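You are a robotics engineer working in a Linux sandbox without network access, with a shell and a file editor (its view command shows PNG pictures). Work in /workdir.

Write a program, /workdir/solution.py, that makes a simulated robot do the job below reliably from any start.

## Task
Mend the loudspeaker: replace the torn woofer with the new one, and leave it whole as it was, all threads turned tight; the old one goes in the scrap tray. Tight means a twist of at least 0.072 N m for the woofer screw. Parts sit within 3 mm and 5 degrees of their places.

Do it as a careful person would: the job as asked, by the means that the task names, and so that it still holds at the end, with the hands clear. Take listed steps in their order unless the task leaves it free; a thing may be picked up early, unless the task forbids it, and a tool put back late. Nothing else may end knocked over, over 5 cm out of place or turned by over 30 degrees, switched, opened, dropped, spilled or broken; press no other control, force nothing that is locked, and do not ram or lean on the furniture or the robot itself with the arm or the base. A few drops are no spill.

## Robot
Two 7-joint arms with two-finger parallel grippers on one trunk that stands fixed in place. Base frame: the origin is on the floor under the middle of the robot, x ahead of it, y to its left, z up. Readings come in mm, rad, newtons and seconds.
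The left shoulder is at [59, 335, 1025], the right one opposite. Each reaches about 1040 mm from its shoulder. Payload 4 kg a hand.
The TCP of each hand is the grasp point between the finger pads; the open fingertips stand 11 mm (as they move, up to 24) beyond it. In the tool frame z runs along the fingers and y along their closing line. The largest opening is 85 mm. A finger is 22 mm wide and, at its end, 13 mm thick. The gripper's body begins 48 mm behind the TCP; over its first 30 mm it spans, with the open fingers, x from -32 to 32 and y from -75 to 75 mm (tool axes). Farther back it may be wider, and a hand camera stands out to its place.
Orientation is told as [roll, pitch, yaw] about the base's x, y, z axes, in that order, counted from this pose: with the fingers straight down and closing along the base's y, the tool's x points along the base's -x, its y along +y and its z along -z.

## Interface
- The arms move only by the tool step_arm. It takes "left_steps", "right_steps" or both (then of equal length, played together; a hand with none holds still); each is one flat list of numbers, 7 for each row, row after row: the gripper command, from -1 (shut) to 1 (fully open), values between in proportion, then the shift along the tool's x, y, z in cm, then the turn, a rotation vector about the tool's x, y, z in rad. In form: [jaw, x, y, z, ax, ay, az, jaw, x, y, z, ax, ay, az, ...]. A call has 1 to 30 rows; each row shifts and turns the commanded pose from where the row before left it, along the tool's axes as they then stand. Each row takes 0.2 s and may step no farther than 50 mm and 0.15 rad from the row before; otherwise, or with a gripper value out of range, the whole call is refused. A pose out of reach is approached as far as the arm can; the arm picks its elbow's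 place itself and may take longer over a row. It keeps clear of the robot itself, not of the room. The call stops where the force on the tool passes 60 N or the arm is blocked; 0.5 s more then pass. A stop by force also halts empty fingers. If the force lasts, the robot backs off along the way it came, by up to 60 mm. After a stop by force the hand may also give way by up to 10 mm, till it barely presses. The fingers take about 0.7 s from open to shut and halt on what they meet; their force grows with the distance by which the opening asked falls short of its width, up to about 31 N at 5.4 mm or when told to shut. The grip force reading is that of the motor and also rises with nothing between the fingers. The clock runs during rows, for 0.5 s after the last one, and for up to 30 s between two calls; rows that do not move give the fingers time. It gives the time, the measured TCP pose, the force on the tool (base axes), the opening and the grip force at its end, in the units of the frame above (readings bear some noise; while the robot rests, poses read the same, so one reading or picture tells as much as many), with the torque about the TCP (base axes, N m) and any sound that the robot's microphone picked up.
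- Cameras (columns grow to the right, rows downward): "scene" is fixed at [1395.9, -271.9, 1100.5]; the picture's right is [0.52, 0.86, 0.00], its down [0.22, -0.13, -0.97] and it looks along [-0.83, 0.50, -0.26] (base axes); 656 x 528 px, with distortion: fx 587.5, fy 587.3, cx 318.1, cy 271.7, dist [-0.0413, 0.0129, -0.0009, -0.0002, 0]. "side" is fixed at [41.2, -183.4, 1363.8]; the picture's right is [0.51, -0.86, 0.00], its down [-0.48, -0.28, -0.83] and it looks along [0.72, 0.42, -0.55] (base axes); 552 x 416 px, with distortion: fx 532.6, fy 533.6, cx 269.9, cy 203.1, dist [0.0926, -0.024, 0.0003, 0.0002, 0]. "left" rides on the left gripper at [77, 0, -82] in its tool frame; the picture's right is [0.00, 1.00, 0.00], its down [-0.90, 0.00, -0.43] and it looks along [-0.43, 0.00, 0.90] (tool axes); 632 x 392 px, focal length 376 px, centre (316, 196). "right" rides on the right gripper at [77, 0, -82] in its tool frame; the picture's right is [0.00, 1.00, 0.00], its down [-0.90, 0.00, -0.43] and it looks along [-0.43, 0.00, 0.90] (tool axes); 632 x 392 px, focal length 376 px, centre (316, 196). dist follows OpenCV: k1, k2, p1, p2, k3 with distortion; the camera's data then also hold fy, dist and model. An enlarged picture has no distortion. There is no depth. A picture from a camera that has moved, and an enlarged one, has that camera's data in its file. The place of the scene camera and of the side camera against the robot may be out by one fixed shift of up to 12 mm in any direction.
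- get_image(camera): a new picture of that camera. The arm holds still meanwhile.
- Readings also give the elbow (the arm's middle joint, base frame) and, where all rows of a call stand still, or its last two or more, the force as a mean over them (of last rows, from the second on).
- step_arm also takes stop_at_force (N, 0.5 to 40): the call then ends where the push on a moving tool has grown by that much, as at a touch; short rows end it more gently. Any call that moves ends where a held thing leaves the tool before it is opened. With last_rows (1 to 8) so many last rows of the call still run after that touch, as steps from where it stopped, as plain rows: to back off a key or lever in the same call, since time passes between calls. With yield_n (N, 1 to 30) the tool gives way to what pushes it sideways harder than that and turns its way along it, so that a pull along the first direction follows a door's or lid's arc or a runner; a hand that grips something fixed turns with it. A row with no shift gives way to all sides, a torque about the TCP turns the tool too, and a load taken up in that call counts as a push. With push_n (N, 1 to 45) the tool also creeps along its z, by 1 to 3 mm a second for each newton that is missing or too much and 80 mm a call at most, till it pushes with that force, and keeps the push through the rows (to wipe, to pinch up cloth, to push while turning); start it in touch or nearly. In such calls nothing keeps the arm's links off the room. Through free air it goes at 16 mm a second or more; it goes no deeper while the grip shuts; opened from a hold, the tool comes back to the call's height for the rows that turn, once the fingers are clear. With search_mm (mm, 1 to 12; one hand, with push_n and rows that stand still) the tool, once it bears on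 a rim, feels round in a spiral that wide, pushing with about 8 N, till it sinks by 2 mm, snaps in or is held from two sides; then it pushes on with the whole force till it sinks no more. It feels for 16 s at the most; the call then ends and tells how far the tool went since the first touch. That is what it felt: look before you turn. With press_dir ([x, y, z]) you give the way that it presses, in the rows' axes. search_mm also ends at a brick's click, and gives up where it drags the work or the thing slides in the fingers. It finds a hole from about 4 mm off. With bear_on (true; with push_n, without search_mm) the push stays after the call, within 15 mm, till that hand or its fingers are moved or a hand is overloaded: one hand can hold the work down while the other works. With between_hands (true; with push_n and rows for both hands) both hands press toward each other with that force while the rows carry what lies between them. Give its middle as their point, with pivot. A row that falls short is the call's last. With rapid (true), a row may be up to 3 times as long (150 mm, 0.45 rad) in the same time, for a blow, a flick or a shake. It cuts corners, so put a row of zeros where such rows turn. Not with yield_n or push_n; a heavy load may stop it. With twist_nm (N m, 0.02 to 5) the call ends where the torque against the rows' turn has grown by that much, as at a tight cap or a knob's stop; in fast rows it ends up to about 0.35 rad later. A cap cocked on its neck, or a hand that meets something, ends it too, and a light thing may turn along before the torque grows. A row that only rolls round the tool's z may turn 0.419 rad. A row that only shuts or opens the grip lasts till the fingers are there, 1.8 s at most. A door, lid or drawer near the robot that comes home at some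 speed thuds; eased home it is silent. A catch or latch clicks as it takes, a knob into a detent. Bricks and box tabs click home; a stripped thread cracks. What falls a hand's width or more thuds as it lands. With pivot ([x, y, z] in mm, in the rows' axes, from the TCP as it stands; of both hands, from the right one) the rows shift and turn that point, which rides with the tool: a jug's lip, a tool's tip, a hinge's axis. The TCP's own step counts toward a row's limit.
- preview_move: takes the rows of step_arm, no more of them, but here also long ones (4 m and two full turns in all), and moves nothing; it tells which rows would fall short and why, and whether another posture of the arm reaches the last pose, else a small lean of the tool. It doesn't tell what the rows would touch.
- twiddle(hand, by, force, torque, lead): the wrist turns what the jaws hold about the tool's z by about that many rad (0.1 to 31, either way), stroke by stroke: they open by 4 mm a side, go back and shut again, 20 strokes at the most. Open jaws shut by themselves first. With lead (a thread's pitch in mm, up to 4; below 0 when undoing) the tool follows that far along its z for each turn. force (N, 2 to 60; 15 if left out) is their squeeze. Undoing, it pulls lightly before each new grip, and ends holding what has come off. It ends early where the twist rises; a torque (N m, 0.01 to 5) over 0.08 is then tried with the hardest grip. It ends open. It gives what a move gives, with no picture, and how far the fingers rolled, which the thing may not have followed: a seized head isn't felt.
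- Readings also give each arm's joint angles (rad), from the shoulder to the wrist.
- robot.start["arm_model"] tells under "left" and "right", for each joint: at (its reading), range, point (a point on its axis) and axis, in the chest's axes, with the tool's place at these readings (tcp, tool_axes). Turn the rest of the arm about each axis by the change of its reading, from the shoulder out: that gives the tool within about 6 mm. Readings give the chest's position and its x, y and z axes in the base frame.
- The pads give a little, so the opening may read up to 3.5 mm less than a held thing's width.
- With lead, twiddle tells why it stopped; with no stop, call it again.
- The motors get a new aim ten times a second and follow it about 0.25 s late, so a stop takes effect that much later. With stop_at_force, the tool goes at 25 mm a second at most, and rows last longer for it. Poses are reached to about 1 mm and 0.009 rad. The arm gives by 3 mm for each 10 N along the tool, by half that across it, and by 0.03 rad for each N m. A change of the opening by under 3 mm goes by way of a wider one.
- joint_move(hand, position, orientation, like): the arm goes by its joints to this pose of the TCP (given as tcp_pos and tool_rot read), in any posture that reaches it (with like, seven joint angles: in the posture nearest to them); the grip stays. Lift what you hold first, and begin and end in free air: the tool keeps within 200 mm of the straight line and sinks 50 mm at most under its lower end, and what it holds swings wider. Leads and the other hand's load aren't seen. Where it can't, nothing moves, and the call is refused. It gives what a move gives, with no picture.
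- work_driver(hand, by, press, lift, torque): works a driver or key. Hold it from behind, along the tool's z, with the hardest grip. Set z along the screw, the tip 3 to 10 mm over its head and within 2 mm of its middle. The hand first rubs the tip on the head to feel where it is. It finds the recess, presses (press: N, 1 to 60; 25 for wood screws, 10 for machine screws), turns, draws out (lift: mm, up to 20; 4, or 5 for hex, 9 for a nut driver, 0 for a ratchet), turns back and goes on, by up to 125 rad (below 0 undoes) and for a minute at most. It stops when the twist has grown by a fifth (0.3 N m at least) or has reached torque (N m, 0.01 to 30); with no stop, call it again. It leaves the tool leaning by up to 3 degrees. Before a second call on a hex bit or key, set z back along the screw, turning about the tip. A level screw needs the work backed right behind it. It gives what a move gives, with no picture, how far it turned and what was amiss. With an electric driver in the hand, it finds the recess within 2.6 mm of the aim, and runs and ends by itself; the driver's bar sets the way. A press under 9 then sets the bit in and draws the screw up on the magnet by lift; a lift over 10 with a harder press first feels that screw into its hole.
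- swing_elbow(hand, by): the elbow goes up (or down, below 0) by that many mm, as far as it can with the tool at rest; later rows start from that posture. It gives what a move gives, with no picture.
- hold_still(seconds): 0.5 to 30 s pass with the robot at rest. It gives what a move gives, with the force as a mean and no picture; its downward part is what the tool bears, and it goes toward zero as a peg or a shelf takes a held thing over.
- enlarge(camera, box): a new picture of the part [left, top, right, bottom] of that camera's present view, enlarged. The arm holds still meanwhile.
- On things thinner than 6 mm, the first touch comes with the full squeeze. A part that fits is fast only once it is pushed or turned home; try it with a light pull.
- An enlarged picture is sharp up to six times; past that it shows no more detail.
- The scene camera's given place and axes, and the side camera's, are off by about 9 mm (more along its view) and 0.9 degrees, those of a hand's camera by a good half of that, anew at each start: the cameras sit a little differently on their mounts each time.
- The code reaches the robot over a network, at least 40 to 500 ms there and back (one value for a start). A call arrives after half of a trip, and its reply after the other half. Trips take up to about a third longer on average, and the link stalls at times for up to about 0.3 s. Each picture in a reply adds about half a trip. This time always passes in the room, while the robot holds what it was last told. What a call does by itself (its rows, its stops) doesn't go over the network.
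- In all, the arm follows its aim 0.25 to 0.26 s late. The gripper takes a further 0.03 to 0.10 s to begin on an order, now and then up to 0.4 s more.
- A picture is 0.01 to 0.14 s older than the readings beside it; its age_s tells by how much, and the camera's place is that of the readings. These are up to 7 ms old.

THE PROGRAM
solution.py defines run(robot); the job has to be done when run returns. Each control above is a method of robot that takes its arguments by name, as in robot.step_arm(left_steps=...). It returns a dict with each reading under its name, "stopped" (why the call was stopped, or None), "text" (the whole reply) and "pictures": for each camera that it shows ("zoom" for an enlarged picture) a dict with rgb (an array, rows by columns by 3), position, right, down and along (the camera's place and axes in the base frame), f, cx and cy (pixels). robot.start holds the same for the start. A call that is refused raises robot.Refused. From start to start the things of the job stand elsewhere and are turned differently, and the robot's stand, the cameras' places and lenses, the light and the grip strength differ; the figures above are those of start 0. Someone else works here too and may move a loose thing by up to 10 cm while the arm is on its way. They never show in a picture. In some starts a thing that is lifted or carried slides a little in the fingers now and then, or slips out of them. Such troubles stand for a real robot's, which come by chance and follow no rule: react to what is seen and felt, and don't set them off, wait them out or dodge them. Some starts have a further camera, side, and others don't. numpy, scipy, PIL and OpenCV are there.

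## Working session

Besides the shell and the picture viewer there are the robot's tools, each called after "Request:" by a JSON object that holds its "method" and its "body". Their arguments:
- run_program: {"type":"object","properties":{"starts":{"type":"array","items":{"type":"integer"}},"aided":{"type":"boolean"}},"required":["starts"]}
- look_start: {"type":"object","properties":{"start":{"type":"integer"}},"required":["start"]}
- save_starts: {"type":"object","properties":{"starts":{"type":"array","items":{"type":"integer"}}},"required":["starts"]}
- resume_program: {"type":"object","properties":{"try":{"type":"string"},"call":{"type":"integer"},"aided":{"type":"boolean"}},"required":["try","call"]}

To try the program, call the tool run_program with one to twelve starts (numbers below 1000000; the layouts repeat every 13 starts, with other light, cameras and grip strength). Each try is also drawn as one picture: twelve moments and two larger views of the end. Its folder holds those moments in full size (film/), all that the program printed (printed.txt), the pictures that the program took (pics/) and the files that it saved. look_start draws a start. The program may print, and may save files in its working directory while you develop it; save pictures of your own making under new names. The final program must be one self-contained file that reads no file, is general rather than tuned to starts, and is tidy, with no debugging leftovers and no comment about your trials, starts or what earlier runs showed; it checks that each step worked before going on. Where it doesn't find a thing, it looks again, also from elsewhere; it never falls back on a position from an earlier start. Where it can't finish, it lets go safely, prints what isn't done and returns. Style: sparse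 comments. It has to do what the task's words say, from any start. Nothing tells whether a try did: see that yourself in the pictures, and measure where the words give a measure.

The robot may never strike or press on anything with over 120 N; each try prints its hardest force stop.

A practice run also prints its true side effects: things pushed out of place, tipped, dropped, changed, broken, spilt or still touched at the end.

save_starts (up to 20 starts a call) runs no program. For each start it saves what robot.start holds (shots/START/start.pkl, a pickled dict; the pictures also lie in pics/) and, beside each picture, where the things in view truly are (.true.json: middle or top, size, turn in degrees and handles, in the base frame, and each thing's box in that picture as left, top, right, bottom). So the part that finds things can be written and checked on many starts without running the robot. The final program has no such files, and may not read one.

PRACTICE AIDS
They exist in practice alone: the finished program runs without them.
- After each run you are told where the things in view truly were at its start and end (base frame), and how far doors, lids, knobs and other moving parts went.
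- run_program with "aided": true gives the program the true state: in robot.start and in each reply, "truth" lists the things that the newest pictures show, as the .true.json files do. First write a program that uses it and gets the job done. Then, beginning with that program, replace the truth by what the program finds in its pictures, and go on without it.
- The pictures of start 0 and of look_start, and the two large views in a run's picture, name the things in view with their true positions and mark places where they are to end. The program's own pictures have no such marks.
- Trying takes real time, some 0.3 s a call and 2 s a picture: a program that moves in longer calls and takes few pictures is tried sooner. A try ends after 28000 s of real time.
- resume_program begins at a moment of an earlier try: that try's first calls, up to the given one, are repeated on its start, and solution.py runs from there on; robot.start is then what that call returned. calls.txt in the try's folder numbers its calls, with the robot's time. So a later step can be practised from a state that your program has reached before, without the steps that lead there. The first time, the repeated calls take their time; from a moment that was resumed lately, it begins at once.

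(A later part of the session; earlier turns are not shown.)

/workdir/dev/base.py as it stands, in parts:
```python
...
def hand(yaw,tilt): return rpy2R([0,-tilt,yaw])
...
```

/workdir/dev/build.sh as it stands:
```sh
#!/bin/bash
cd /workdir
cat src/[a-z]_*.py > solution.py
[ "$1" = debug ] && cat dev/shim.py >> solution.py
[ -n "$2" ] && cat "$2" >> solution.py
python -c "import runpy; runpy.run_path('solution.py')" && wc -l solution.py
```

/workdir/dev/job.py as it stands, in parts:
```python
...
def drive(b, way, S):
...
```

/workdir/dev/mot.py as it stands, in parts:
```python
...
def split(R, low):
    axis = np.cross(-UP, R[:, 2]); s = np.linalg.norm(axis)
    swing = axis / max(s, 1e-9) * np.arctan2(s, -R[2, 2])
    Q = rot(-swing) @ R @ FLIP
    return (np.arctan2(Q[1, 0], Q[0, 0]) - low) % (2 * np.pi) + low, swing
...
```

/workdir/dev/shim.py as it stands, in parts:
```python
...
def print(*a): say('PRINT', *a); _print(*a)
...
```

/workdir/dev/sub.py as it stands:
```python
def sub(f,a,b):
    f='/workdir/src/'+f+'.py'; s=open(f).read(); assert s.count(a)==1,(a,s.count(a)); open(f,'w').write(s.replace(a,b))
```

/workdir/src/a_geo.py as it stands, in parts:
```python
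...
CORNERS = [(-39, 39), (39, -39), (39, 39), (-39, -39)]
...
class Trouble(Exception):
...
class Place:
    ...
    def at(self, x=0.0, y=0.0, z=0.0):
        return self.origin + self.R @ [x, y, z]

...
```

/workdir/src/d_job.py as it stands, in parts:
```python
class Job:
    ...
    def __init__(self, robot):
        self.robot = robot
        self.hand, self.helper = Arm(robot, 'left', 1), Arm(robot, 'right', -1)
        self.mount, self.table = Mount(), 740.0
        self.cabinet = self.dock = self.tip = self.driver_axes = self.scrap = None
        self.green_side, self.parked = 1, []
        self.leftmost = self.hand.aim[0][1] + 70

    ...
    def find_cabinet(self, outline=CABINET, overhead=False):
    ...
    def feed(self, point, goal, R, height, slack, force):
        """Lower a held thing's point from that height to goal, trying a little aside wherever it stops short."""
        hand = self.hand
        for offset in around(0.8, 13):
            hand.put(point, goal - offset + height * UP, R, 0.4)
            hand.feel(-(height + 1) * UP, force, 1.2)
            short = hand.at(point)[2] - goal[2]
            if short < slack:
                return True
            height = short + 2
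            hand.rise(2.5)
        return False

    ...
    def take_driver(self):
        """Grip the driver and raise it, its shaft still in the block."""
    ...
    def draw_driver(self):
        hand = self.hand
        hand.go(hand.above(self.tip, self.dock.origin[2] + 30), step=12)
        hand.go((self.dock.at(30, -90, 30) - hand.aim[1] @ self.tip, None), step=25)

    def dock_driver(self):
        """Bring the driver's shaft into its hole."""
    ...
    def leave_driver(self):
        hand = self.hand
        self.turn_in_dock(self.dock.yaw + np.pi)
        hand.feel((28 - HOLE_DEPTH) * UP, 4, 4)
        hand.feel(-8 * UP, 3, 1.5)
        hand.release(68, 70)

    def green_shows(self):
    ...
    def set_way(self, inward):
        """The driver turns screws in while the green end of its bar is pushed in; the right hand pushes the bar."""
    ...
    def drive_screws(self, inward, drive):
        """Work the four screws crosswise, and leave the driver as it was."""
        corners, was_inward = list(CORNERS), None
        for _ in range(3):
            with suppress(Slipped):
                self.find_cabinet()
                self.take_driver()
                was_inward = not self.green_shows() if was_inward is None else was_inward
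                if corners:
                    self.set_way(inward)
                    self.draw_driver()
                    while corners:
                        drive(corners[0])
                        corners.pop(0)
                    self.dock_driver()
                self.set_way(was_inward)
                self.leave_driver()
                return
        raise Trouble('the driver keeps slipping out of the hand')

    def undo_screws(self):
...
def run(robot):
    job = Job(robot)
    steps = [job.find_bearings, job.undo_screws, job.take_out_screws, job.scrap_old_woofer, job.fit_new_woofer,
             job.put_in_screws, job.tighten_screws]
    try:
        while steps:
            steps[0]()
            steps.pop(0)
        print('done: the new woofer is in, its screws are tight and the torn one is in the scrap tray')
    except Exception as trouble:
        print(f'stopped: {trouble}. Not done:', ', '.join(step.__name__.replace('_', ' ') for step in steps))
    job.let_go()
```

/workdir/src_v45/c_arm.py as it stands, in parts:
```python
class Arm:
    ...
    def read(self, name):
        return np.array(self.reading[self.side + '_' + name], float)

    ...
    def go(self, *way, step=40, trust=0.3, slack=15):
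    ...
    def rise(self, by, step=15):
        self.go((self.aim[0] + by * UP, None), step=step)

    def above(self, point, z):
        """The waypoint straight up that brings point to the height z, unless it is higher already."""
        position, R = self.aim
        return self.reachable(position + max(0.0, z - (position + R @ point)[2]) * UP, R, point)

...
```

```bash
cd /workdir; cat src/a_geo.py src/c_arm.py
```

```text
"""Replace the loudspeaker's torn woofer, using the left hand and its camera; the right hand flips the driver's bar."""
from contextlib import suppress
from typing import NamedTuple

import cv2
import numpy as np
from scipy.optimize import least_squares
from scipy.spatial.transform import Rotation

X, Y, UP = np.eye(3)
ZERO = np.zeros(3)
FLIP = np.diag([-1.0, 1.0, -1.0])
SHOULDER = np.array([60.0, 335.0, 1025.0])
DEG = np.pi / 180
CAMERA_AT = np.array([76.9, 0.0, -81.6])
CAMERA_AXES = np.array([[0, 1, 0], [-0.90259, 0, -0.43051], [-0.43051, 0, 0.90259]]).T
FINGERTIPS, WRIST, REACH = np.array([0.0, 0.0, 22.0]), np.array([0.0, 0.0, -309.0]), 726
HAND_BALLS = np.array([[0, 42, -55, 20], [0, -42, -55, 20], [0, 0, -90, 45], [0, 0, -150, 46], [0, 0, -215, 48],
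                       [70, 0, -95, 24], [50, 0, -150, 36]])

# Sizes of the parts in mm. The cabinet's own frame lies on its upper face, in the middle of the woofer.
CABINET_HEIGHT, WOOFER_HEIGHT, BLOCK_HEIGHT, TRAY_HEIGHT, TRAY_FLOOR, HOLE_DEPTH = 130, 51, 70, 30, 4, 64
DRIVER_LENGTH, DRIVER_GRIP, BAR_HEIGHT, SCREW_LENGTH, SCREW_GRIP = 220.25, 197, 102, 16, 13.5
FLANGE, TIGHT_HEAD, LOOSE_HEAD, LYING_HEIGHT = 1, 5, 10, 47
PROOF_TWIST = 0.13
CORNERS = [(-39, 39), (39, -39), (39, 39), (-39, -39)]
PARKING = {(-39, 39): (-55, 136), (39, 39): (55, 136), (39, -39): (55, 86), (-39, -39): (-55, 86)}


class Trouble(Exception):
    pass


class Slipped(Trouble):
    pass


def rot(vector):
    return Rotation.from_rotvec(vector).as_matrix()


def rotvec(R):
    return Rotation.from_matrix(R).as_rotvec()


def heading(angle):
    return np.array([np.cos(angle), np.sin(angle), 0.0])


def bearing(vector):
    return np.arctan2(vector[1], vector[0])


def level(point, z):
    return np.array([point[0], point[1], z], float)


def apart(a, b):
    return np.hypot(a[0] - b[0], a[1] - b[1])


def wrap(angle, period=2 * np.pi):
    return (angle + period / 2) % period - period / 2


def radial(point, shoulder=SHOULDER):
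    return bearing(point - shoulder)


def attitude(yaw, lean=0.0, toward=None):
    """Fingers down and turned by yaw, then swung by lean toward a heading (the yaw itself if none)."""
    swing = np.cross(heading(yaw if toward is None else toward), UP)
    return rot(lean * swing) @ rot(yaw * UP) @ FLIP


def best_of(places, enough=0.0):
    return max((place for place in places if place and place.support >= enough), key=lambda p: p.support, default=None)


def around(step, count):
    """No offset first, then rings of offsets."""
    rings = [step * ring * heading(k * np.pi / (2 * ring) + k % 2 * np.pi * (ring == 2))
             for ring in (1, 2) for k in range(4 * ring)]
    return ([ZERO] + rings)[:count]


class Place:
    """Where a level thing stands: a point of it and its turn about the vertical."""

    def __init__(self, origin, yaw, support=0.0):
        self.origin, self.yaw, self.support = np.array(origin, float), yaw, support
        self.R = rot(yaw * UP)

    def at(self, x=0.0, y=0.0, z=0.0):
        return self.origin + self.R @ [x, y, z]

    def local(self, point):
        return self.R.T @ (point - self.origin)


class Arm:
    """One arm. sense is the way round that its wrist can turn the hand from pointing away from the shoulder."""

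    def __init__(self, robot, side, sense):
        self.robot, self.side, self.sense, self.shoulder = robot, side, sense, SHOULDER * [1, sense, 1]
        self.reading, self.jaw, self.holding = robot.start, 1.0, None
        self.aim = self.pose()

    def read(self, name):
        return np.array(self.reading[self.side + '_' + name], float)

    def pose(self):
        return self.read('tcp_pos'), Rotation.from_euler('xyz', self.read('tool_rot')).as_matrix() @ FLIP

    def at(self, point):
        position, R = self.pose()
        return position + R @ point

    def yaw_and_swing(self, position, R):
        axis = np.cross(-UP, R[:, 2])
        size = np.linalg.norm(axis)
        swing = axis / max(size, 1e-9) * np.arctan2(size, -R[2, 2])
        middle = radial(position, self.shoulder) + self.sense * 2.6
        return middle + wrap(bearing(rot(-swing) @ R @ FLIP @ X) - middle), swing

    def spare_reach(self, position, R):
        return REACH - np.linalg.norm(position + R @ WRIST - self.shoulder)

    def reachable(self, position, R, point):
        """That pose, leaned outward about point by a few degrees if the arm is too short for it."""
        swing, fixed = np.cross(heading(radial(position, self.shoulder)), UP), position + R @ point
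        for lean in np.arange(0, 4.1, 0.5) * DEG:
            Q = rot(lean * swing) @ R
            if self.spare_reach(fixed - Q @ point, Q) > 0:
                break
        return fixed - Q @ point, Q

    def rows(self, way, step, turn):
        (position, R), rows = self.aim, []
        for goal, Q in way:
            Q = R if Q is None else Q
            (yaw, swing), (new_yaw, new_swing) = self.yaw_and_swing(position, R), self.yaw_and_swing(goal, Q)
            angle = abs(new_yaw - yaw) + np.linalg.norm(new_swing - swing)
            count = int(np.ceil(max(1, np.linalg.norm(goal - position) / step, angle / turn)))
            for t in np.arange(1, count + 1) / count:
                N = rot(swing + t * (new_swing - swing)) @ rot((yaw + t * (new_yaw - yaw)) * UP) @ FLIP
                rows.append([self.jaw, *(R.T @ (goal - position) / count / 10), *rotvec(R.T @ N)])
                R = N
            position = np.array(goal, float)
        self.aim = position, R
        return rows

    def play(self, way=(), step=40, turn=0.14, rest=1, **options):
        """Run through the poses of way; tells why the arm stopped early, if it did."""
        rows = self.rows(way, step, turn) + [[self.jaw, 0, 0, 0, 0, 0, 0]] * rest
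        for first in range(0, len(rows), 30):
            steps = [float(v) for row in rows[first:first + 30] for v in row]
            self.reading = self.robot.step_arm(**{self.side + '_steps': steps}, **options)
            stopped = self.reading['stopped'] or ('out of reach' if 'out of reach' in self.reading['text'] else None)
            if self.holding and (self.read('width') < 3 or 'left the tool' in (stopped or '')):
                lost, self.holding, self.aim = self.holding, None, self.pose()
                raise Slipped(f'the {lost} slipped out of the hand')
            if stopped:
                self.aim = self.pose()
                return stopped
        return None

    def go(self, *way, step=40, trust=0.3, slack=15):
        goal = way[-1][0], next((R for _, R in way[::-1] if R is not None), self.aim[1])
        stopped = self.play(way, step)
        if stopped == 'out of reach':
            stopped = self.play([goal], step)
        position, R = self.pose()
        miss, tilt = position - goal[0], rotvec(R @ goal[1].T)
        if stopped and (stopped != 'out of reach' or np.linalg.norm(miss) > slack):
            raise Trouble(f'the {self.side} arm did not get there: {stopped}')
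        if stopped or np.linalg.norm(miss) > 2.5 or np.linalg.norm(tilt) > 0.015:
            trust = 1.0
        self.aim = goal[0] + trust * miss, rot(trust * tilt) @ goal[1]

    def put(self, point, target, R, within=0.5, tries=4):
        for _ in range(tries):
            self.go(self.reachable(target - R @ point, R, point), step=15, trust=0.5)
            miss = self.at(point) - target
            if np.hypot(*miss[:2]) < within and abs(miss[2]) < 2 * within:
                return

    def feel(self, shift, force, step):
        """Shift till something is touched; tells whether it was."""
        return bool(self.play([(self.aim[0] + shift, None)], step, stop_at_force=force))

    def rise(self, by, step=15):
        self.go((self.aim[0] + by * UP, None), step=step)

    def above(self, point, z):
        """The waypoint straight up that brings point to the height z, unless it is higher already."""
        position, R = self.aim
        return self.reachable(position + max(0.0, z - (position + R @ point)[2]) * UP, R, point)

    def turned(self, point, angle, turn):
        """The waypoints, turn apart, that turn the hand about the vertical through point."""
        position, R = self.aim
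        count = int(np.ceil(abs(angle) / turn))
        turns = [rot(angle * k / count * UP) @ R for k in range(1, count + 1)]
        return [(position + R @ point - Q @ point, Q) for Q in turns]

    def set_jaw(self, width):
        self.jaw = width / 42.5 - 1

    def grip(self, width, rest=4):
        self.set_jaw(width)
        self.play(rest=rest)
        return self.read('width')

    def release(self, width, rise, step=15):
        self.holding = None
        self.grip(width)
        self.rise(rise, step)

    def press(self, force, way=(), **options):
        stopped = self.play(way, push_n=force, press_dir=[float(v) for v in self.pose()[1].T @ -UP], **options)
        self.aim = self.pose()[0], self.aim[1]
        return stopped

    def twist(self, point, angle, turn, force, torque):
        """Press down and turn about the vertical through point; tells whether that torque came up."""
        return 'torque' in (self.press(force, self.turned(point, angle, turn), rest=0, twist_nm=torque) or '')
```

```bash
cd /workdir; cat src/b_vis.py
```

```text
# An outline has one row for each edge point: its place, the direction across the edge, the direction
# along it, and the mix of red, green and blue that rises across it (none where any change will do).
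LIGHT = np.array([1.0, 1.0, 1.0]) / 3
WARM = np.array([1.0, 0.0, -1.0])
BROWN = np.array([0.7, 0.0, -1.4])
RED = np.array([1.0, -1.0, 0.0])
ANY = ZERO


def line(a, b, across, rise, step, inset=0.0):
    length = np.linalg.norm(np.subtract(b, a))
    along, count = np.subtract(b, a) / length, max(2, round((length - 2 * inset) / step))
    spaced = inset + (np.arange(count) + 0.5) / count * (length - 2 * inset)
    return np.array([[*(a + s * along), *across / np.linalg.norm(across), *along, *rise] for s in spaced])


def polygon(corners, rise, step, inset=0.0, normal=UP):
    """Sides of a polygon that runs anticlockwise about normal; rise grows outward."""
    sides = zip(np.array(corners, float), np.roll(corners, -1, 0))
    return np.vstack([line(a, b, np.cross(b - a, normal), rise, step, inset) for a, b in sides])


def rectangle(width, depth, rise, step, inset=0.0, middle=(0, 0, 0)):
    corners = np.array([[1, 1, 0], [-1, 1, 0], [-1, -1, 0], [1, -1, 0]]) * [width / 2, depth / 2, 0]
    return polygon(corners + middle, rise, step, inset)


def circle(radius, rise, count, middle=(0, 0, 0)):
    turns = np.arange(count) * 2 * np.pi / count
    return np.array([[*(middle + radius * heading(a)), *heading(a), *heading(a + np.pi / 2), *rise] for a in turns])


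def plus(reach, half, rise, z=0.0):
    arm = np.array([[reach, -half, z], [reach, half, z], [half, half, z]])
    return polygon(np.vstack([arm @ rot(k * np.pi / 2 * UP).T for k in range(4)]), rise, 0.7, 0.6)


def lying_woofer():
    """The woofer on its side, with its plug toward +x, as it shows from above."""
    edges = [circle(29, WARM, 48, (0, 0, -51))[15:34]]
    edges[0][:, 3:6] = -UP
    for side in (Y, -Y):
        edges += [line(30 * side - 48 * UP, 30 * side - 32 * UP, side, WARM, 2),
                  line(49 * side - 42 * X - 2 * UP, 49 * side + 42 * X - 2 * UP, side, WARM, 7),
                  line(34 * side - 49 * X - 4 * UP, 46 * side - 49 * X - 4 * UP, -UP, WARM, 2),
                  line(16 * side + 49 * X, 44 * side + 49 * X, UP, WARM, 4)]
    edges = np.vstack(edges)
    edges[:, :9] = (edges[:, :9].reshape(-1, 3) @ rot(68 * DEG * Y).T).reshape(-1, 9)
    return edges


CROSS = plus(5, 1.12, -Y)
PANEL = polygon([[21.1, -13, 126], [21.1, 13, 126], [21.1, 13, 190], [21.1, -13, 190]], X, 1, 1.5, X)
DRIVER = np.vstack([PANEL, plus(5, 1.12, -Y, DRIVER_LENGTH)])
BLOCK_HOLE = circle(5.5, LIGHT, 24)
SCREW_HEAD = circle(2.85, LIGHT, 32)
SCREW = np.vstack([circle(2.8, LIGHT, 24, SCREW_LENGTH * UP), circle(3.55, -LIGHT, 24, SCREW_LENGTH * UP),
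                   circle(2.35, ANY, 36, 0.9 * UP)[np.arange(-6, 7)],
                   *(line(2.43 * side + 1.5 * UP, 2.43 * side + 6.5 * UP, side, ANY, 0.6) for side in (Y, -Y))])
CONE = circle(34.15, WARM, 72)
WOOFER = np.vstack([CONE, rectangle(97.8, 97.8, X + WARM / 2, 3, 9)])
LYING_WOOFER = lying_woofer()
BOX = np.vstack([circle(33.3, LIGHT, 60, (0, 102, 1.5)), rectangle(150, 230, BROWN, 6, 3, (0, 40, 0))])
CABINET = np.vstack([BOX, rectangle(100, 100, LIGHT, 5, 8, (0, 0, 0.5))])
OPEN_CABINET = np.vstack([BOX] + [circle(4, -WARM, 16, (x, y, -3)) for x, y in CORNERS])
TRAY = rectangle(170, 170, -RED, 6, 15)


class Mount(NamedTuple):
    """How the left hand's camera sits."""
    seat: np.ndarray = CAMERA_AT  # its told place, in the tool's axes
    bias: np.ndarray = ZERO  # what the arm's readings add to its told places
    shift: np.ndarray = ZERO  # its true place and turn from the told ones, in its own axes
    turn: np.ndarray = ZERO


class View:
    """A picture of the left hand's camera."""

    def __init__(self, picture, mount):
        axes = Rotation.from_matrix(np.array([picture[k] for k in ('right', 'down', 'along')]).T).as_matrix()
        told = picture['position'] + mount.bias
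        self.eye, self.axes = told + axes @ mount.shift, axes @ rot(mount.turn)
        self.tool_axes = axes @ CAMERA_AXES.T
        self.tcp = told - self.tool_axes @ mount.seat
        self.f = picture['f']
        self.centre = np.array([picture['cx'], picture['cy']]) - 0.5
        self.rgb = cv2.GaussianBlur(np.float32(picture['rgb']), (0, 0), 0.8)

    def pixel(self, points):
        v = (points - self.eye) @ self.axes
        return self.centre + self.f * v[..., :2] / np.maximum(v[..., 2:], 1.0)

    def in_hand(self, origin, R):
        return self.tool_axes.T @ (origin - self.tcp), self.tool_axes.T @ R

    def in_room(self, origin, R):
        return self.tcp + self.tool_axes @ origin, self.tool_axes @ R

    def sample(self, pixels):
        pixels = np.float32(np.clip(pixels, -9, 9999))
        return cv2.remap(self.rgb, pixels[..., 0], pixels[..., 1], cv2.INTER_LINEAR, borderValue=(np.nan,) * 3)

    def from_above(self, middle, reach, grain):
        """The level plane through middle as a map: rows run along y, columns along x."""
        steps = np.arange(-round(reach / grain), round(reach / grain) + 1) * grain
        points = middle + steps[None, :, None] * X + steps[:, None, None] * Y
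        return self.sample(self.pixel(points)), points

    def edges(self, points, along, across, rise, reach):
        """For each point, the strongest edge within reach (mm): its pixel, its normal and its contrast."""
        at = self.pixel(points)
        tangent = self.pixel(points + 0.1 * along) - at
        normal = tangent[:, ::-1] * [1, -1] / np.linalg.norm(tangent, axis=1, keepdims=True)
        scale = np.sum((self.pixel(points + 0.1 * across) - at) * normal, 1) * 10
        normal *= np.sign(scale)[:, None]
        half = int(np.clip(2 * reach * np.median(abs(scale)), 4, 120)) + 3
        steps = np.arange(-half, half + 1) / 2
        rgb = self.sample(at[:, None] + steps[None, :, None] * normal[:, None])
        seen = ~np.isnan(rgb).any((1, 2))
        rgb = np.nan_to_num(rgb)
        change = rgb[:, 4:] - rgb[:, :-4]
        slope = np.where(rise.any(1)[:, None], np.einsum('nmc,nc->nm', change, rise), abs(change).max(2))
        rows, best = np.arange(len(at)), slope[:, 1:-1].argmax(1) + 1
        a, b, c = (slope[rows, best + k] for k in (-1, 0, 1))
        offset = steps[best + 2] + np.clip((a - c) / np.minimum(a - 2 * b + c, -1e-6), -1, 1) / 4
        contrast = b / (rgb[rows, best + 2].mean(1) + 15) * (seen & (b >= a) & (b >= c))
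        return at + offset[:, None] * normal, normal, contrast, abs(scale)

    def fit(self, outline, pose, guess, reaches, stiffness=0.0):
        """Adjust the numbers that pose() takes till the outline lies on edges; also gives the share that does."""
        guess = np.array(guess, float)
        numbers = guess
        for reach in reaches:
            origin, R = pose(numbers)
            found, normal, contrast, scale = self.edges(
                origin + outline[:, :3] @ R.T, outline[:, 6:9] @ R.T, outline[:, 3:6] @ R.T, outline[:, 9:], reach)
            weight = np.clip(contrast / 0.08 - 0.5, 0, 1)
            slack = max(0.4, reach * np.median(scale) / 4)

            def misses(numbers):
                origin, R = pose(numbers)
                return np.sum((self.pixel(origin + outline[:, :3] @ R.T) - found) * normal, 1)

            numbers = least_squares(lambda n: np.append(weight * misses(n), (stiffness + 1e-3) * (n - guess)),
                                    numbers, loss='cauchy', f_scale=slack, x_scale='jac', max_nfev=15).x
        return numbers, np.mean((weight > 0.5) * (abs(misses(numbers)) < np.maximum(0.8, 0.4 * scale)))

    def settle(self, outline, place, reaches=(3, 1.5, 1)):
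        """Shift a level outline onto the edges, and turn it too unless it is round."""
        turns = float(np.ptp(np.linalg.norm(outline[:, :2], axis=1)) > 0.1)

        def pose(n):
            return place.origin + level(n, 0), rot((place.yaw + turns * n[2]) * UP)

        numbers, support = self.fit(outline, pose, ZERO, reaches)
        return Place(pose(numbers)[0], place.yaw + turns * numbers[2], support)

    def settle_free(self, outline, origin, R, reaches, stiffness):
        """As settle, for a thing that may also be tilted, higher or lower."""
        middle = outline[:, :3].mean(0)

        def pose(n):
            turned = R @ rot(n[3:] / 100)
            return origin + R @ (middle + n[:3]) - turned @ middle, turned

        numbers, support = self.fit(outline, pose, np.zeros(6), reaches, stiffness)
        return *pose(numbers), support

    def search(self, outline, middle, reach, yaws, grain):
        """The place within reach of middle, at its height, where the outline fits best."""
        size = int(np.abs(outline[:, :3]).max() * 1.5 / grain) + 2
        rgb, points = self.from_above(middle, reach + size * grain, grain)
        rgb = cv2.GaussianBlur(rgb, (0, 0), 1.0)
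        rises, kind = np.unique(outline[:, 9:], axis=0, return_inverse=True)
        fields = []
        for rise in rises:
            slope = np.dstack(np.gradient(rgb @ rise)[::-1])
            slope /= np.linalg.norm(slope, axis=2, keepdims=True) + 0.04 * (rgb.mean(2, keepdims=True) + 15)
            fields.append(np.float32(np.nan_to_num(slope)))
        best = []
        for yaw in yaws:
            R = rot(yaw * UP)
            rays = middle + outline[:, :3] @ R.T - self.eye
            flat = self.eye - middle + rays * (middle - self.eye)[2] / rays[:, 2:]
            cells = np.clip(np.int32(np.round(flat[:, :2] / grain)) + size, 0, 2 * size)
            score = 0
            for k, field in enumerate(fields):
                stencil, mine = np.zeros((2 * size + 1, 2 * size + 1, 2), np.float32), kind.ravel() == k
                np.add.at(stencil, (cells[mine, 1], cells[mine, 0]), (outline[mine, 3:6] @ R.T)[:, :2])
                score = score + cv2.matchTemplate(field, stencil, cv2.TM_CCORR)
            _, top, _, (column, row) = cv2.minMaxLoc(score)
            best.append((top, yaw, points[row + size, column + size]))
        _, yaw, origin = max(best, key=lambda b: b[0])
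        return self.settle(outline, Place(origin, yaw), (2 * grain, grain, min(grain, 1.0)))
```

```bash
cd /workdir; cat dev/shim.py; cat dev/lg.sh; cat dev/retry.py; cat dev/sub.py; ls dev
```

```text
# ---------------------------------------------------------------- debug shim
import sys, pickle, time, traceback
np.set_printoptions(suppress=True, precision=2, linewidth=220)
_T = {}; _S = []; _N = [0, 0.0]; _JOB = []
def say(*a):
    with open('log.txt', 'a') as f: f.write(' '.join(str(v) for v in a) + '\n')
def _stack():
    f = sys._getframe(1); names = []
    while f:
        n = f.f_code.co_name
        if hasattr(Job, n) and not n.startswith('_') and n not in ('mend', 'picture', 'enlarged', 'travel', 'find_bearings', 'drive_screws', 'undo_screws', 'take_out_screws', 'put_in_screws', 'tighten_screws'): names.append(n)
        f = f.f_back
    return '/'.join(names[::-1])
def _learn(rep):
    sc = [t for t in rep.get('truth') or [] if t['name'] == 'woofer screw']
    if 'truth' in rep: _S[:] = sc
    for t in rep.get('truth') or []:
        o = _T.get(t['name']); j = _JOB[0] if _JOB else None
        if o and 'centre' in t and t['name'] in ('spare loudspeaker', 'tool block', 'scrap tray', 'cross screwdriver', 'leaflet', 'screw stand', 'new woofer', 'torn woofer', 'electric cross screwdriver') and 'centre' in o:
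            d = np.array(t['centre']) - o['centre']; held = j and j.hand.holding and j.hand.holding in t['name'] and t['name'] != 'cross screwdriver'
            if (np.linalg.norm(d) > 1.5 or abs(t['tilt'] - o['tilt']) > 2) and not held and 'woofer' + 'x' not in t['name']: say('#MOVED', t['name'], t['centre'], d, t['yaw'], 'tilt', t['tilt'], 'since', o['n'])
        _T[t['name']] = dict(t, n=_N[0])
_DROP = {}; _PATH = [0.0]
def _inject(s, name, kw):
    """practice only: open the fingers by themselves after a set path with a thing in the hand"""
    j = _JOB[0] if _JOB else None
    if not j or name != 'step_arm' or 'left_steps' not in kw: return kw
    what = j.hand.holding
    if not what or not _DROP.get(what) or len(kw) > 1: return kw
    rows = np.reshape(kw['left_steps'], (-1, 7)).copy(); path = np.cumsum(10 * np.linalg.norm(rows[:, 1:4], axis=1))
    if path[-1] < _DROP[what][0]:
        _DROP[what][0] -= path[-1]; return kw
    k = int(np.argmax(path >= _DROP[what].pop(0)))
    rows = rows[:k + 2]; rows[k:, 0] = (s.last['left_width'] + 14) / 42.5 - 1
    rows = np.vstack([rows[:25], [[rows[-1, 0], 0, 0, 0, 0, 0, 0]], [[-1, 0, 0, 0, 0, 0, 0]] * 4])
    if k > 23: rows[23:26, 0] = (s.last['left_width'] + 14) / 42.5 - 1
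    say('#DROP', what, 'row', k)
    return dict(left_steps=[float(v) for v in rows.ravel()])
class Spy:
    def __init__(s, robot): s.r = robot; s.start = robot.start; s.Refused = robot.Refused; s.last = robot.start; _learn(robot.start)
    def __getattr__(s, name):
        def call(**kw):
            kw = _inject(s, name, kw)
            rep = getattr(s.r, name)(**kw); _N[0] += 1; _learn(rep); tag = _stack()
            if 'left_tcp_pos' in rep:
                s.last = rep; _N[1] = rep['clock']; side = 'right' if 'right_steps' in kw else kw.get('hand', 'left')
                m = [l[:150] for l in rep['text'].split('\n') if l and not l.startswith(('left_', 'right_', 'chest', 'clock', 'truth')) and 'allow a turn' not in l]
                m = ['TOUCH' if 'changed by as much' in l else 'TWIST ' + l[:18] if 'torque grew' in l else l for l in m]
                o = {k: v for k, v in kw.items() if not k.endswith('_steps') and k != 'press_dir'}
                say(' ', _N[0], '%.0f' % rep['clock'], tag, side[0], len(kw.get(side + '_steps', [])) // 7, o or '', np.array(rep[side + '_tcp_pos']), 'F', np.array(rep[side + '_force']), 'Tz', rep[side + '_torque'][2], 'w', rep[side + '_width'], 'j %.2f %.2f' % tuple(rep[side + '_joint angles'][3::3]), '!! ' + str(m) if m else '')
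            else:
                j = _JOB[0]; pic = list(rep['pictures'].values())[0]; pic = dict(pic, rgb=cv2.imencode('.png', pic['rgb'])[1])
                with open('data.pkl', 'ab') as f:
                    pickle.dump(dict(n=_N[0], tag=tag, kind=name, pic=pic, truth=rep.get('truth'), mount=tuple(j.mount), table=j.table, cabinet=j.cabinet and (j.cabinet.origin, j.cabinet.yaw), read={k: v for k, v in s.last.items() if k.startswith(('left_', 'right_'))}), f)
                say(' ', _N[0], name, tag)
            return rep
        return call
def _wrap(cls, name, after):
    inner = getattr(cls, name)
    def outer(s, *a, **k):
        r = inner(s, *a, **k)
        try: after(s, r, *a, **k)
        except Exception as e: say('shim', name, repr(e))
        return r
    setattr(cls, name, outer)
def _name(o): return next((k for k, v in globals().items() if v is o), '?')
def _cab(j, r, *a, **k):
    t = _T.get('spare loudspeaker')
    if not t: return say('# cabinet', j.cabinet.origin, '%.2f' % (j.cabinet.yaw / DEG), 'sup %.2f' % j.cabinet.support)
    t = _T['spare loudspeaker']; c = Place(level(t['centre'], 870), t['yaw'] * DEG).at(0, -40)
    say('# cabinet', j.cabinet.origin, '%.2f' % (j.cabinet.yaw / DEG), 'sup %.2f' % j.cabinet.support, 'err', j.cabinet.origin - c, t['yaw'], 'screws', [((j.cabinet.R.T @ (s['centre'] - j.cabinet.origin)).round(1).tolist(), s['tilt']) for s in _S])
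def _drv(j, r, view):
    t = _T.get('electric cross screwdriver shaft'); tip = view.in_room(j.tip, j.driver_axes)[0]
    say('# driver', j.tip, j.driver_axes[:, 2], 'err', tip - t['pivot'] if t and t['n'] == _N[0] else None)
def _wfr(j, r, view, held):
    o, R = view.in_room(*r)
    if not _T: return say('# woofer', r[0], 'moved', r[0] - held[0], 'tilt', R[:2, 2] / DEG)
    t = min((_T[n] for n in ('new woofer', 'torn woofer') if n in _T), key=lambda t: np.linalg.norm(t['centre'] - o))
    say('# woofer', r[0], 'moved', r[0] - held[0], 'tilt', R[:2, 2] / DEG, 'err', o - t['centre'] - 18 * UP, t['tilt'], 'yaw %.1f' % (np.arctan2(R[1, 0], R[0, 0]) / DEG), t['yaw'])
def _press(a, r, *x, **k):
    j = _JOB[0]; tip = a.at(j.tip); c = j.cabinet; q = c.R.T @ (tip - c.origin); q[:2] -= 39 * np.sign(q[:2]); say('#    tip', q)
def _put(a, r, point, target, *x, **k): say('#    put miss', a.at(point) - target)
_wrap(Job, 'measure_driver', _drv); _wrap(Arm, 'press', _press); _wrap(Job, 'find_cabinet', _cab); _wrap(Job, 'measure_woofer', _wfr); _wrap(Arm, 'put', _put)
_wrap(Job, 'calibrate', lambda j, r: say('# mount', j.mount.seat, j.mount.bias, j.mount.shift, j.mount.turn * 1e3, 'table %.2f' % j.table))
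_wrap(Job, 'feed', lambda j, r, point, goal, *a: say('# feed', r, j.hand.at(point) - goal))
_wrap(View, 'search', lambda v, r, o, *a: say('# search', _name(o), r.origin, '%.1f' % (r.yaw / DEG), 'sup %.2f' % r.support))
_wrap(View, 'settle', lambda v, r, o, *a: say('#    settle', _name(o), r.origin, '%.1f' % (r.yaw / DEG), 'sup %.2f' % r.support) if sys._getframe(2).f_code.co_name != 'search' else None)
_wrap(View, 'settle_free', lambda v, r, o, *a: say('#    free', _name(o), r[0], 'sup %.2f' % r[2]) if o is not SCREW else None)
def _head(j, r, head, *a):
    t = min(_S, key=lambda t: np.linalg.norm(t['centre'] - head)) if _S else None
    say('# head', None if r is None else (r - head)[:2], 'true', t and (t['centre'] - head + 8 * UP, t['tilt'], t['yaw']))
_wrap(Job, 'see_head', _head)
def _lean(j, r, grip):
    t = min(_S, key=lambda t: np.linalg.norm(t['centre'] - grip)) if _S else None
    say('# lean', r / DEG, 'true', t and (t['centre'] - grip + 5.5 * UP, t['tilt']))
_wrap(Job, 'screw_lean', _lean)
_wrap(Job, '__init__', lambda j, r, *a: _JOB.insert(0, j))
_run = run
_print = print
def print(*a): say('PRINT', *a); _print(*a)
def run(robot):
    try: _run(Spy(robot))
    except Exception: say(traceback.format_exc()); raise
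#!/bin/bash
# lg.sh run from to : compact log between call numbers
awk -v a=$2 -v b=$3 '/^  [0-9]+ /{n=$1} n>=a && n<=b' /workdir/runs/$1/log.txt | sed -E 's/  +/ /g; s/\[ /[/g; s/ \]/]/g; s/stop_at_force/saf/; s/\x27//g; s/ screws \[\(/ S (/' | cut -c1-${4:-190}
import sys,glob,re,collections
rows={}
for d in sorted(sum([glob.glob('/workdir/runs/%s_start*'%r) for r in sys.argv[1:]],[])):
    c=collections.Counter(); notes=[]
    for l in open(d+'/log.txt'):
        m=re.match(r'\s+\d+ (get_image|enlarge) (\S*)',l)
        if m: c[m[2]]+=1
        if '!!' in l:
            t=l.split('!!')[1].strip()
            if not re.fullmatch(r"\[('TOUCH'|'TWIST[^']*'|, )*\]",t): notes.append(l.split()[0]+':'+l.split()[2].split('/')[-1]+':'+t[2:45])
        if l.startswith('#MOVED') and 'electric' not in l and 'torn' not in l: notes.append(re.sub(r'\s+',' ',l[1:75]))
        if l.startswith('PRINT stop'): notes.append(l.strip())
    rows[d.split('/')[-1]]=c,notes
keys=set().union(*[c for c,_ in rows.values()])
med={k:sorted(c[k] for c,_ in rows.values())[len(rows)//2] for k in keys}
for r,(c,n) in rows.items():
    print(r,{k:c[k]-med[k] for k in keys if c[k]!=med[k]},*n,sep=' | ')
def sub(f,a,b):
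    f='/workdir/src/'+f+'.py'; s=open(f).read(); assert s.count(a)==1,(a,s.count(a)); open(f,'w').write(s.replace(a,b))
base.py
build.sh
calsim.py
cams.py
carry.py
e1.py
e10.py
e11.py
e12.py
e13.py
e2.py
e3.py
e4.py
e5.py
e6.py
e7.py
e8.py
e9.py
heads.py
job.py
kin.py
lg.sh
mkres.py
mont.py
mot.py
mounts.pkl
r1.py
reach.py
retry.py
shim.py
show.py
slides.py
strip.py
sub.py
sum.py
t1.py
t10.py
t2.py
t3.py
t4.py
t5.py
t6.py
t7.py
t8.py
t9.py
v.py
w1.py
w2.py
w3.py
w4.py
w5.py
w6.py
w7.py
w8.py
w9.py
x1.py
x10.py
x11.py
x2.py
x3.py
x4.py
x5.py
x6.py
x7.py
x8.py
x9.py
```

```bash
cd /workdir; grep -n "feed" runs/049_start140/log.txt | cut -c1-200 | head -40
```

```text
397:  232 384 fit_new_woofer/seat_woofer/feed l 2  [636.4 -11.2 898.9] F [ 0.8  0.1 -3.9] Tz 0.0 w 20.1 j 1.16 0.35 
398:  233 385 fit_new_woofer/seat_woofer/feed l 2  [637.7 -10.4 898.5] F [ 0.3 -0.2 -4.2] Tz -0.01 w 20.1 j 1.15 0.35 
399:  234 386 fit_new_woofer/seat_woofer/feed l 2  [637.8 -10.6 899.3] F [ 0.2 -0.5 -4.5] Tz -0.01 w 20.1 j 1.15 0.35 
400:  235 387 fit_new_woofer/seat_woofer/feed l 2  [638.2  -9.2 900.5] F [ 0.9 -0.1 -4.5] Tz 0.02 w 20.1 j 1.15 0.35 
402:  236 389 fit_new_woofer/seat_woofer/feed l 6 {'stop_at_force': 2} [637.3  -9.  894.6] F [ 0.2  0.4 -1.9] Tz 0.02 w 20.1 j 1.16 0.36 !! ['TOUCH']
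403:# feed True [-0.53  0.84 -0.5 ]
433:  256 421 insert_screw/feed l 2  [608.  -58.2 907.8] F [-0.7 -0.3 -0.1] Tz -0.01 w 9.1 j 1.13 2.18 
434:  257 422 insert_screw/feed l 2  [607.6 -58.8 909. ] F [ 0.3 -0.4 -0.4] Tz 0.0 w 9.1 j 1.12 2.19 
435:  258 423 insert_screw/feed l 2  [607.  -59.1 909.1] F [0.  0.1 0.2] Tz 0.02 w 9.1 j 1.13 2.18 
436:  259 424 insert_screw/feed l 2  [608.4 -59.  909. ] F [ 0.3 -0.6 -0.9] Tz -0.03 w 9.1 j 1.13 2.18 
438:  260 426 insert_screw/feed l 10 {'stop_at_force': 1.5} [609.2 -58.3 901.7] F [ 0.4 -0.1 -0.3] Tz -0.01 w 9.1 j 1.14 2.17 !! ['TOUCH']
439:  261 427 insert_screw/feed l 2  [609.  -58.1 905. ] F [-0.1 -0.2  0.4] Tz -0.02 w 9.1 j 1.14 2.18 
440:  262 428 insert_screw/feed l 2  [606.4 -59.2 904.7] F [1.2 0.6 0.3] Tz -0.01 w 9.1 j 1.15 2.18 
441:  263 429 insert_screw/feed l 2  [606.3 -59.6 903.6] F [ 1.7  0.8 -0.1] Tz 0.02 w 9.1 j 1.13 2.18 
442:  264 430 insert_screw/feed l 2  [606.8 -60.5 903.3] F [ 1.1 -0.3 -0.1] Tz 0.02 w 9.1 j 1.13 2.19 
443:  265 431 insert_screw/feed l 2  [607.3 -58.9 903.9] F [ 0.3 -0.3 -0.2] Tz -0.03 w 9.1 j 1.14 2.17 
445:  266 433 insert_screw/feed l 6 {'stop_at_force': 1.5} [606.4 -59.5 901.7] F [-0.1  0.7  0.3] Tz -0.01 w 9.1 j 1.15 2.17 !! ['TOUCH']
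446:  267 434 insert_screw/feed l 2  [606.6 -60.7 903.9] F [0.2 0.4 0.3] Tz 0.0 w 9.1 j 1.14 2.17 
447:  268 435 insert_screw/feed l 2  [608.1 -60.6 904.2] F [ 0.3  0.7 -0.5] Tz -0.01 w 9.1 j 1.14 2.18 
448:  269 436 insert_screw/feed l 2  [608.4 -60.4 903.7] F [ 0.4  0.6 -0.3] Tz -0.01 w 9.1 j 1.13 2.17 
449:  270 437 insert_screw/feed l 2  [607.7 -59.  904.1] F [ 0.2 -1.   0.5] Tz 0.04 w 9.1 j 1.13 2.17 
450:  271 438 insert_screw/feed l 2  [607.4 -60.7 902.7] F [ 0.5 -0.1 -0.2] Tz 0.02 w 9.1 j 1.13 2.17 
452:  272 439 insert_screw/feed l 6 {'stop_at_force': 1.5} [608.5 -60.3 900.1] F [-0.2  0.3  0.2] Tz -0.03 w 9.0 j 1.13 2.17 !! ['TOUCH']
453:# feed True [ 0.92 -0.52  1.2 ]
```

```bash
cd /workdir; dev/lg.sh 049_start140 236 300 170; ls runs/049_start140 runs/049_start140/film
```

```text
 236 389 fit_new_woofer/seat_woofer/feed l 6 {saf: 2} [637.3 -9. 894.6] F [0.2 0.4 -1.9] Tz 0.02 w 20.1 j 1.16 0.36 !! [TOUCH]
# feed True [-0.53 0.84 -0.5]
 237 390 fit_new_woofer/seat_woofer l 4 [637.3 -9. 894.5] F [0.7 -0.6 -0.4] Tz 0.01 w 34.0 j 1.16 0.36 
 238 392 fit_new_woofer/seat_woofer l 4 [637.3 -9. 940.3] F [0. 0.5 -0.3] Tz 0.02 w 34.0 j 1.09 0.36 
 239 394 fit_new_woofer/find_cabinet l 7 [585.4 52.1 1021.4] F [0.1 -0.3 0.3] Tz 0.01 w 34.0 j 1.28 -0.05 
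 240 get_image fit_new_woofer/find_cabinet
# settle CABINET [641.39 -14.36 870.13] 10.2 sup 0.78
# cabinet [641.39 -14.36 870.13] 10.20 sup 0.78
# settle CONE [641.22 -13.46 871.13] 0.0 sup 0.96
 241 400 insert_screw/pick_screw/find_cabinet l 23 [610.3 24.4 1029.] F [-0.2 -0.1 -0.6] Tz 0.03 w 24.0 j 1.01 2.29 
 242 get_image insert_screw/pick_screw/find_cabinet
# settle CABINET [640.87 -14.56 870.13] 10.1 sup 0.72
# cabinet [640.87 -14.56 870.13] 10.09 sup 0.72
 243 402 insert_screw/pick_screw l 10 [573.4 59.8 918.6] F [0.4 0.3 0.2] Tz -0.02 w 24.0 j 1.31 1.46 
 244 enlarge insert_screw/pick_screw/see_head
# settle SCREW_HEAD [573.15 60.3 886.13] 0.0 sup 0.84
# head [-0.1 0.12] true None
 245 404 insert_screw/pick_screw l 2 [573. 60.3 914.7] F [1.2 0.7 0.8] Tz 0.01 w 24.0 j 1.32 1.46 
# put miss [0.48 0.54 0.52]
 246 405 insert_screw/pick_screw l 4 {saf: 3} [572.5 60.5 905.9] F [0.7 0.9 0.3] Tz 0.0 w 24.0 j 1.33 1.45 
 247 406 insert_screw/pick_screw l 2 [571.7 59.3 904.5] F [-0.1 0. -0.2] Tz 0.04 w 24.0 j 1.33 1.44 
 248 407 insert_screw/pick_screw l 2 [571.7 59.3 904.7] F [-0.5 -0.2 -0.5] Tz 0.01 w 24.0 j 1.33 1.44 
 249 408 insert_screw/pick_screw l 2 [572.3 58.7 903.4] F [-0.2 -0.4 0.1] Tz 0.01 w 24.0 j 1.33 1.44 
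 250 409 insert_screw/pick_screw l 2 [572.3 58.6 904.9] F [0.2 -1.1 0.5] Tz -0.01 w 24.0 j 1.33 1.44 
# put miss [-0.22 -1.16 0.72]
 251 411 insert_screw/pick_screw l 4 [572.3 58.6 904.9] F [-0.5 -0.8 -0.2] Tz -0.02 w 9.1 j 1.33 1.44 
 252 412 insert_screw/pick_screw l 5 {saf: 6} [571. 60.6 916.6] F [0.4 -0.2 -0.5] Tz -0.01 w 9.1 j 1.32 1.46 
 253 414 insert_screw/pick_screw l 2 [571.7 59.8 926.9] F [0.3 -0.1 0.4] Tz 0.0 w 9.1 j 1.30 1.47 
 254 416 insert_screw/carry_screw l 11 [607. -61. 912.9] F [0.2 0.1 0.6] Tz -0.02 w 9.1 j 1.12 2.18 
 255 enlarge insert_screw/carry_screw/screw_lean
# lean [0. -0. 0.] true None
 256 421 insert_screw/feed l 2 [608. -58.2 907.8] F [-0.7 -0.3 -0.1] Tz -0.01 w 9.1 j 1.13 2.18 
 257 422 insert_screw/feed l 2 [607.6 -58.8 909.] F [0.3 -0.4 -0.4] Tz 0.0 w 9.1 j 1.12 2.19 
 258 423 insert_screw/feed l 2 [607. -59.1 909.1] F [0. 0.1 0.2] Tz 0.02 w 9.1 j 1.13 2.18 
 259 424 insert_screw/feed l 2 [608.4 -59. 909.] F [0.3 -0.6 -0.9] Tz -0.03 w 9.1 j 1.13 2.18 
# put miss [0.79 0.52 1.1]
 260 426 insert_screw/feed l 10 {saf: 1.5} [609.2 -58.3 901.7] F [0.4 -0.1 -0.3] Tz -0.01 w 9.1 j 1.14 2.17 !! [TOUCH]
 261 427 insert_screw/feed l 2 [609. -58.1 905.] F [-0.1 -0.2 0.4] Tz -0.02 w 9.1 j 1.14 2.18 
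 262 428 insert_screw/feed l 2 [606.4 -59.2 904.7] F [1.2 0.6 0.3] Tz -0.01 w 9.1 j 1.15 2.18 
 263 429 insert_screw/feed l 2 [606.3 -59.6 903.6] F [1.7 0.8 -0.1] Tz 0.02 w 9.1 j 1.13 2.18 
 264 430 insert_screw/feed l 2 [606.8 -60.5 903.3] F [1.1 -0.3 -0.1] Tz 0.02 w 9.1 j 1.13 2.19 
 265 431 insert_screw/feed l 2 [607.3 -58.9 903.9] F [0.3 -0.3 -0.2] Tz -0.03 w 9.1 j 1.14 2.17 
# put miss [0.4 0.47 0.2]
 266 433 insert_screw/feed l 6 {saf: 1.5} [606.4 -59.5 901.7] F [-0.1 0.7 0.3] Tz -0.01 w 9.1 j 1.15 2.17 !! [TOUCH]
 267 434 insert_screw/feed l 2 [606.6 -60.7 903.9] F [0.2 0.4 0.3] Tz 0.0 w 9.1 j 1.14 2.17 
 268 435 insert_screw/feed l 2 [608.1 -60.6 904.2] F [0.3 0.7 -0.5] Tz -0.01 w 9.1 j 1.14 2.18 
 269 436 insert_screw/feed l 2 [608.4 -60.4 903.7] F [0.4 0.6 -0.3] Tz -0.01 w 9.1 j 1.13 2.17 
 270 437 insert_screw/feed l 2 [607.7 -59. 904.1] F [0.2 -1. 0.5] Tz 0.04 w 9.1 j 1.13 2.17 
 271 438 insert_screw/feed l 2 [607.4 -60.7 902.7] F [0.5 -0.1 -0.2] Tz 0.02 w 9.1 j 1.13 2.17 
# put miss [-0.19 -0.18 -1.]
 272 439 insert_screw/feed l 6 {saf: 1.5} [608.5 -60.3 900.1] F [-0.2 0.3 0.2] Tz -0.03 w 9.0 j 1.13 2.17 !! [TOUCH]
# feed True [0.92 -0.52 1.2]
 273 441 insert_screw/release_screw l 4 [607.9 -60.8 900.2] F [0.2 0.1 0.3] Tz -0.01 w 24.1 j 1.13 2.17 
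 274 442 insert_screw/release_screw l 3 [608. -61.6 914.4] F [-0.5 -0.8 0.] Tz 0.0 w 24.1 j 1.11 2.19 
 275 enlarge insert_screw/see_head
# settle SCREW_HEAD [610.05 -59.67 880.13] 0.0 sup 0.88
# head [0.74 0.12] true None
 276 444 insert_screw/pick_screw/find_cabinet l 7 [609.9 20.8 1029.2] F [-0.1 0.8 -0.2] Tz 0.01 w 24.1 j 1.00 2.30 
 277 get_image insert_screw/pick_screw/find_cabinet
# settle CABINET [641.2 -14.69 870.13] 10.0 sup 0.79
# cabinet [641.2 -14.69 870.13] 10.05 sup 0.79
 278 446 insert_screw/pick_screw l 7 [680.2 86. 917.8] F [0.6 -0.4 0.2] Tz 0.0 w 24.1 j 1.15 2.21 
 279 enlarge insert_screw/pick_screw/see_head
# settle SCREW_HEAD [670.22 70.21 886.13] 0.0 sup 0.00
# head None true None
 280 449 insert_screw/pick_screw/find_cabinet l 7 [612.7 24.6 1031.5] F [0.6 -1.3 0.] Tz 0.0 w 24.1 j 0.99 2.31 
 281 get_image insert_screw/pick_screw/find_cabinet
# settle CABINET [641.07 -14.49 870.13] 10.1 sup 0.76
# cabinet [641.07 -14.49 870.13] 10.06 sup 0.76
 282 451 insert_screw/pick_screw l 7 [680.1 81.2 919.3] F [0. 0. -0.3] Tz 0.05 w 24.1 j 1.13 2.22 
 283 enlarge insert_screw/pick_screw/see_head
# settle SCREW_HEAD [667.06 67.41 886.13] 0.0 sup 0.00
# head None true None
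 284 453 insert_screw/pick_screw/find_cabinet l 7 [608.7 21.6 1032.5] F [0.2 -0.1 -0.3] Tz -0.03 w 24.1 j 1.01 2.29 
 285 get_image insert_screw/pick_screw/find_cabinet
# settle CABINET [641.12 -14.39 870.13] 10.0 sup 0.76
# cabinet [641.12 -14.39 870.13] 10.03 sup 0.76
 286 455 insert_screw/pick_screw l 7 [678.5 81.5 918.2] F [0.6 0.3 0.5] Tz 0.0 w 24.1 j 1.13 2.23 
 287 enlarge insert_screw/pick_screw/see_head
# settle SCREW_HEAD [664.16 64.49 886.13] 0.0 sup 0.00
# head None true None
 288 458 insert_screw/pick_screw/find_cabinet l 7 [612. 28.3 1027.5] F [1. 0.6 -0.3] Tz 0.0 w 24.1 j 1.02 2.29 
 289 get_image insert_screw/pick_screw/find_cabinet
# settle CABINET [641.15 -14.37 870.13] 10.1 sup 0.69
# cabinet [641.15 -14.37 870.13] 10.08 sup 0.69
 290 460 insert_screw/pick_screw l 7 [678.4 78.7 917.4] F [0.9 0.1 0.9] Tz 0.0 w 24.1 j 1.13 2.21 
 291 enlarge insert_screw/pick_screw/see_head
# settle SCREW_HEAD [661.12 61.54 886.13] 0.0 sup 0.00
# head None true None
 292 462 insert_screw/pick_screw/find_cabinet l 7 [611.8 23.6 1033.] F [-0.1 0. -1.] Tz -0.01 w 24.1 j 0.99 2.29 
 293 get_image insert_screw/pick_screw/find_cabinet
# settle CABINET [640.99 -14.55 870.13] 10.1 sup 0.78
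# cabinet [640.99 -14.55 870.13] 10.06 sup 0.78
 294 464 insert_screw/pick_screw l 7 [680.2 80.7 916.9] F [-0.7 0. -0.5] Tz 0.04 w 24.1 j 1.13 2.22 
 295 enlarge insert_screw/pick_screw/see_head
# settle SCREW_HEAD [660.99 61.36 886.13] 0.0 sup 0.00
# head None true None
 296 467 insert_screw/pick_screw/find_cabinet l 7 [608.2 23.8 1029.3] F [0.9 -0.1 1.] Tz -0.04 w 24.1 j 1.02 2.29 
 297 get_image insert_screw/pick_screw/find_cabinet
# settle CABINET [641.33 -14.56 870.13] 10.0 sup 0.75
# cabinet [641.33 -14.56 870.13] 10.03 sup 0.75
 298 469 insert_screw/pick_screw l 7 [679.1 78.9 918.1] F [0.6 -0.7 0.] Tz 0.02 w 24.1 j 1.13 2.22 
 299 enlarge insert_screw/pick_screw/see_head
# settle SCREW_HEAD [661.38 61.32 886.13] 0.0 sup 0.00
# head None true None
PRINT stopped: a screw could not be picked up. Not done: put in screws, tighten screws
 300 470 let_go r 3 [350. -430.1 1150.] F [0.4 0.2 0.4] Tz 0.02 w 85.2 j 1.54 2.49 
runs/049_start140:
calls.txt
data.pkl
film
film.png
log.txt
pics
printed.txt
solution.py

runs/049_start140/film:
00_0s.png
01_25s.png
02_59s.png
03_82s.png
04_108s.png
05_139s.png
06_176s.png
07_220s.png
08_272s.png
09_322s.png
10_404s.png
11_475s.png
```

```bash
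cd /workdir; cp -r src src_v49; python - <<'E'
exec(open('/workdir/dev/sub.py').read())
sub('d_job','''            short = hand.at(point)[2] - goal[2]
            if short < slack:
                return True
            height = short + 2
            hand.rise(2.5)
''','''            if hand.at(point)[2] < goal[2] + slack:
                return True
            hand.go(hand.above(point, goal[2] + height), step=4)
''')
sub('d_job','''        """Work the four screws crosswise, and leave the driver as it was."""
        corners, was_inward = list(CORNERS), None
        for _ in range(3):
            with suppress(Slipped):
                self.find_cabinet()
                self.take_driver()
                was_inward = not self.green_shows() if was_inward is None else was_inward
                if corners:
                    self.set_way(inward)
                    self.draw_driver()
                    while corners:
                        drive(corners[0])
                        corners.pop(0)
                    self.dock_driver()
                self.set_way(was_inward)
                self.leave_driver()
                return
        raise Trouble('the driver keeps slipping out of the hand')
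''','''        """Work the four screws crosswise."""
        corners = list(CORNERS)
        for _ in range(3):
            with suppress(Slipped):
                self.find_cabinet()
                self.take_driver()
                if self.was_inward is None:
                    self.was_inward = not self.green_shows()
                self.set_way(inward)
                self.draw_driver()
                while corners:
                    drive(corners[0])
                    corners.pop(0)
                return
        raise Trouble('the driver keeps slipping out of the hand')

    def put_back_driver(self):
        """Leave the driver in its block, its bar set as it was."""
        for _ in range(3):
            with suppress(Slipped):
                if self.hand.holding:
                    self.dock_driver()
                else:
                    self.take_driver()
                self.set_way(self.was_inward)
                self.leave_driver()
                return
        raise Trouble('the driver keeps slipping out of the hand')
''')
sub('d_job','''        self.green_side, self.parked = 1, []
''','''        self.green_side, self.was_inward, self.parked = 1, None, []
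''')
sub('d_job','''    steps = [job.find_bearings, job.undo_screws, job.take_out_screws, job.scrap_old_woofer, job.fit_new_woofer,
             job.put_in_screws, job.tighten_screws]
''','''    steps = [job.find_bearings, job.undo_screws, job.put_back_driver, job.take_out_screws, job.scrap_old_woofer,
             job.fit_new_woofer, job.put_in_screws, job.tighten_screws, job.put_back_driver]
''')
E
sed -i "s/'put_in_screws', 'tighten_screws'))/'put_in_screws', 'tighten_screws', 'put_back_driver'))/" dev/shim.py
sed -i "s/'put_in_screws', 'tighten_screws'): names/'put_in_screws', 'tighten_screws', 'put_back_driver'): names/" dev/shim.py; grep -c put_back_driver dev/shim.py
dev/build.sh debug
python - <<'E'
import glob,re,collections
c=collections.Counter()
for d in sorted(glob.glob('/workdir/runs/04[5-9]_start*')+glob.glob('/workdir/runs/037_start*')):
    try: L=open(d+'/log.txt').read().split('\n')
    except: continue
    n=0
    for l in L:
        if '/feed' in l and 'stop_at_force' in l: n+=1; kind='screw' if 'insert_screw' in l else 'woofer'
        if l.startswith('# feed'): c[kind,n]+=1; n=0
print(sorted(c.items()))
E
```

```text
1
1266 solution.py
[(('screw', 1), 109), (('screw', 2), 14), (('screw', 3), 8), (('screw', 4), 1), (('screw', 5), 1), (('woofer', 1), 26), (('woofer', 2), 3), (('woofer', 3), 2), (('woofer', 4), 1), (('woofer', 5), 1), (('woofer', 7), 1), (('woofer', 9), 1), (('woofer', 13), 3)]
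```

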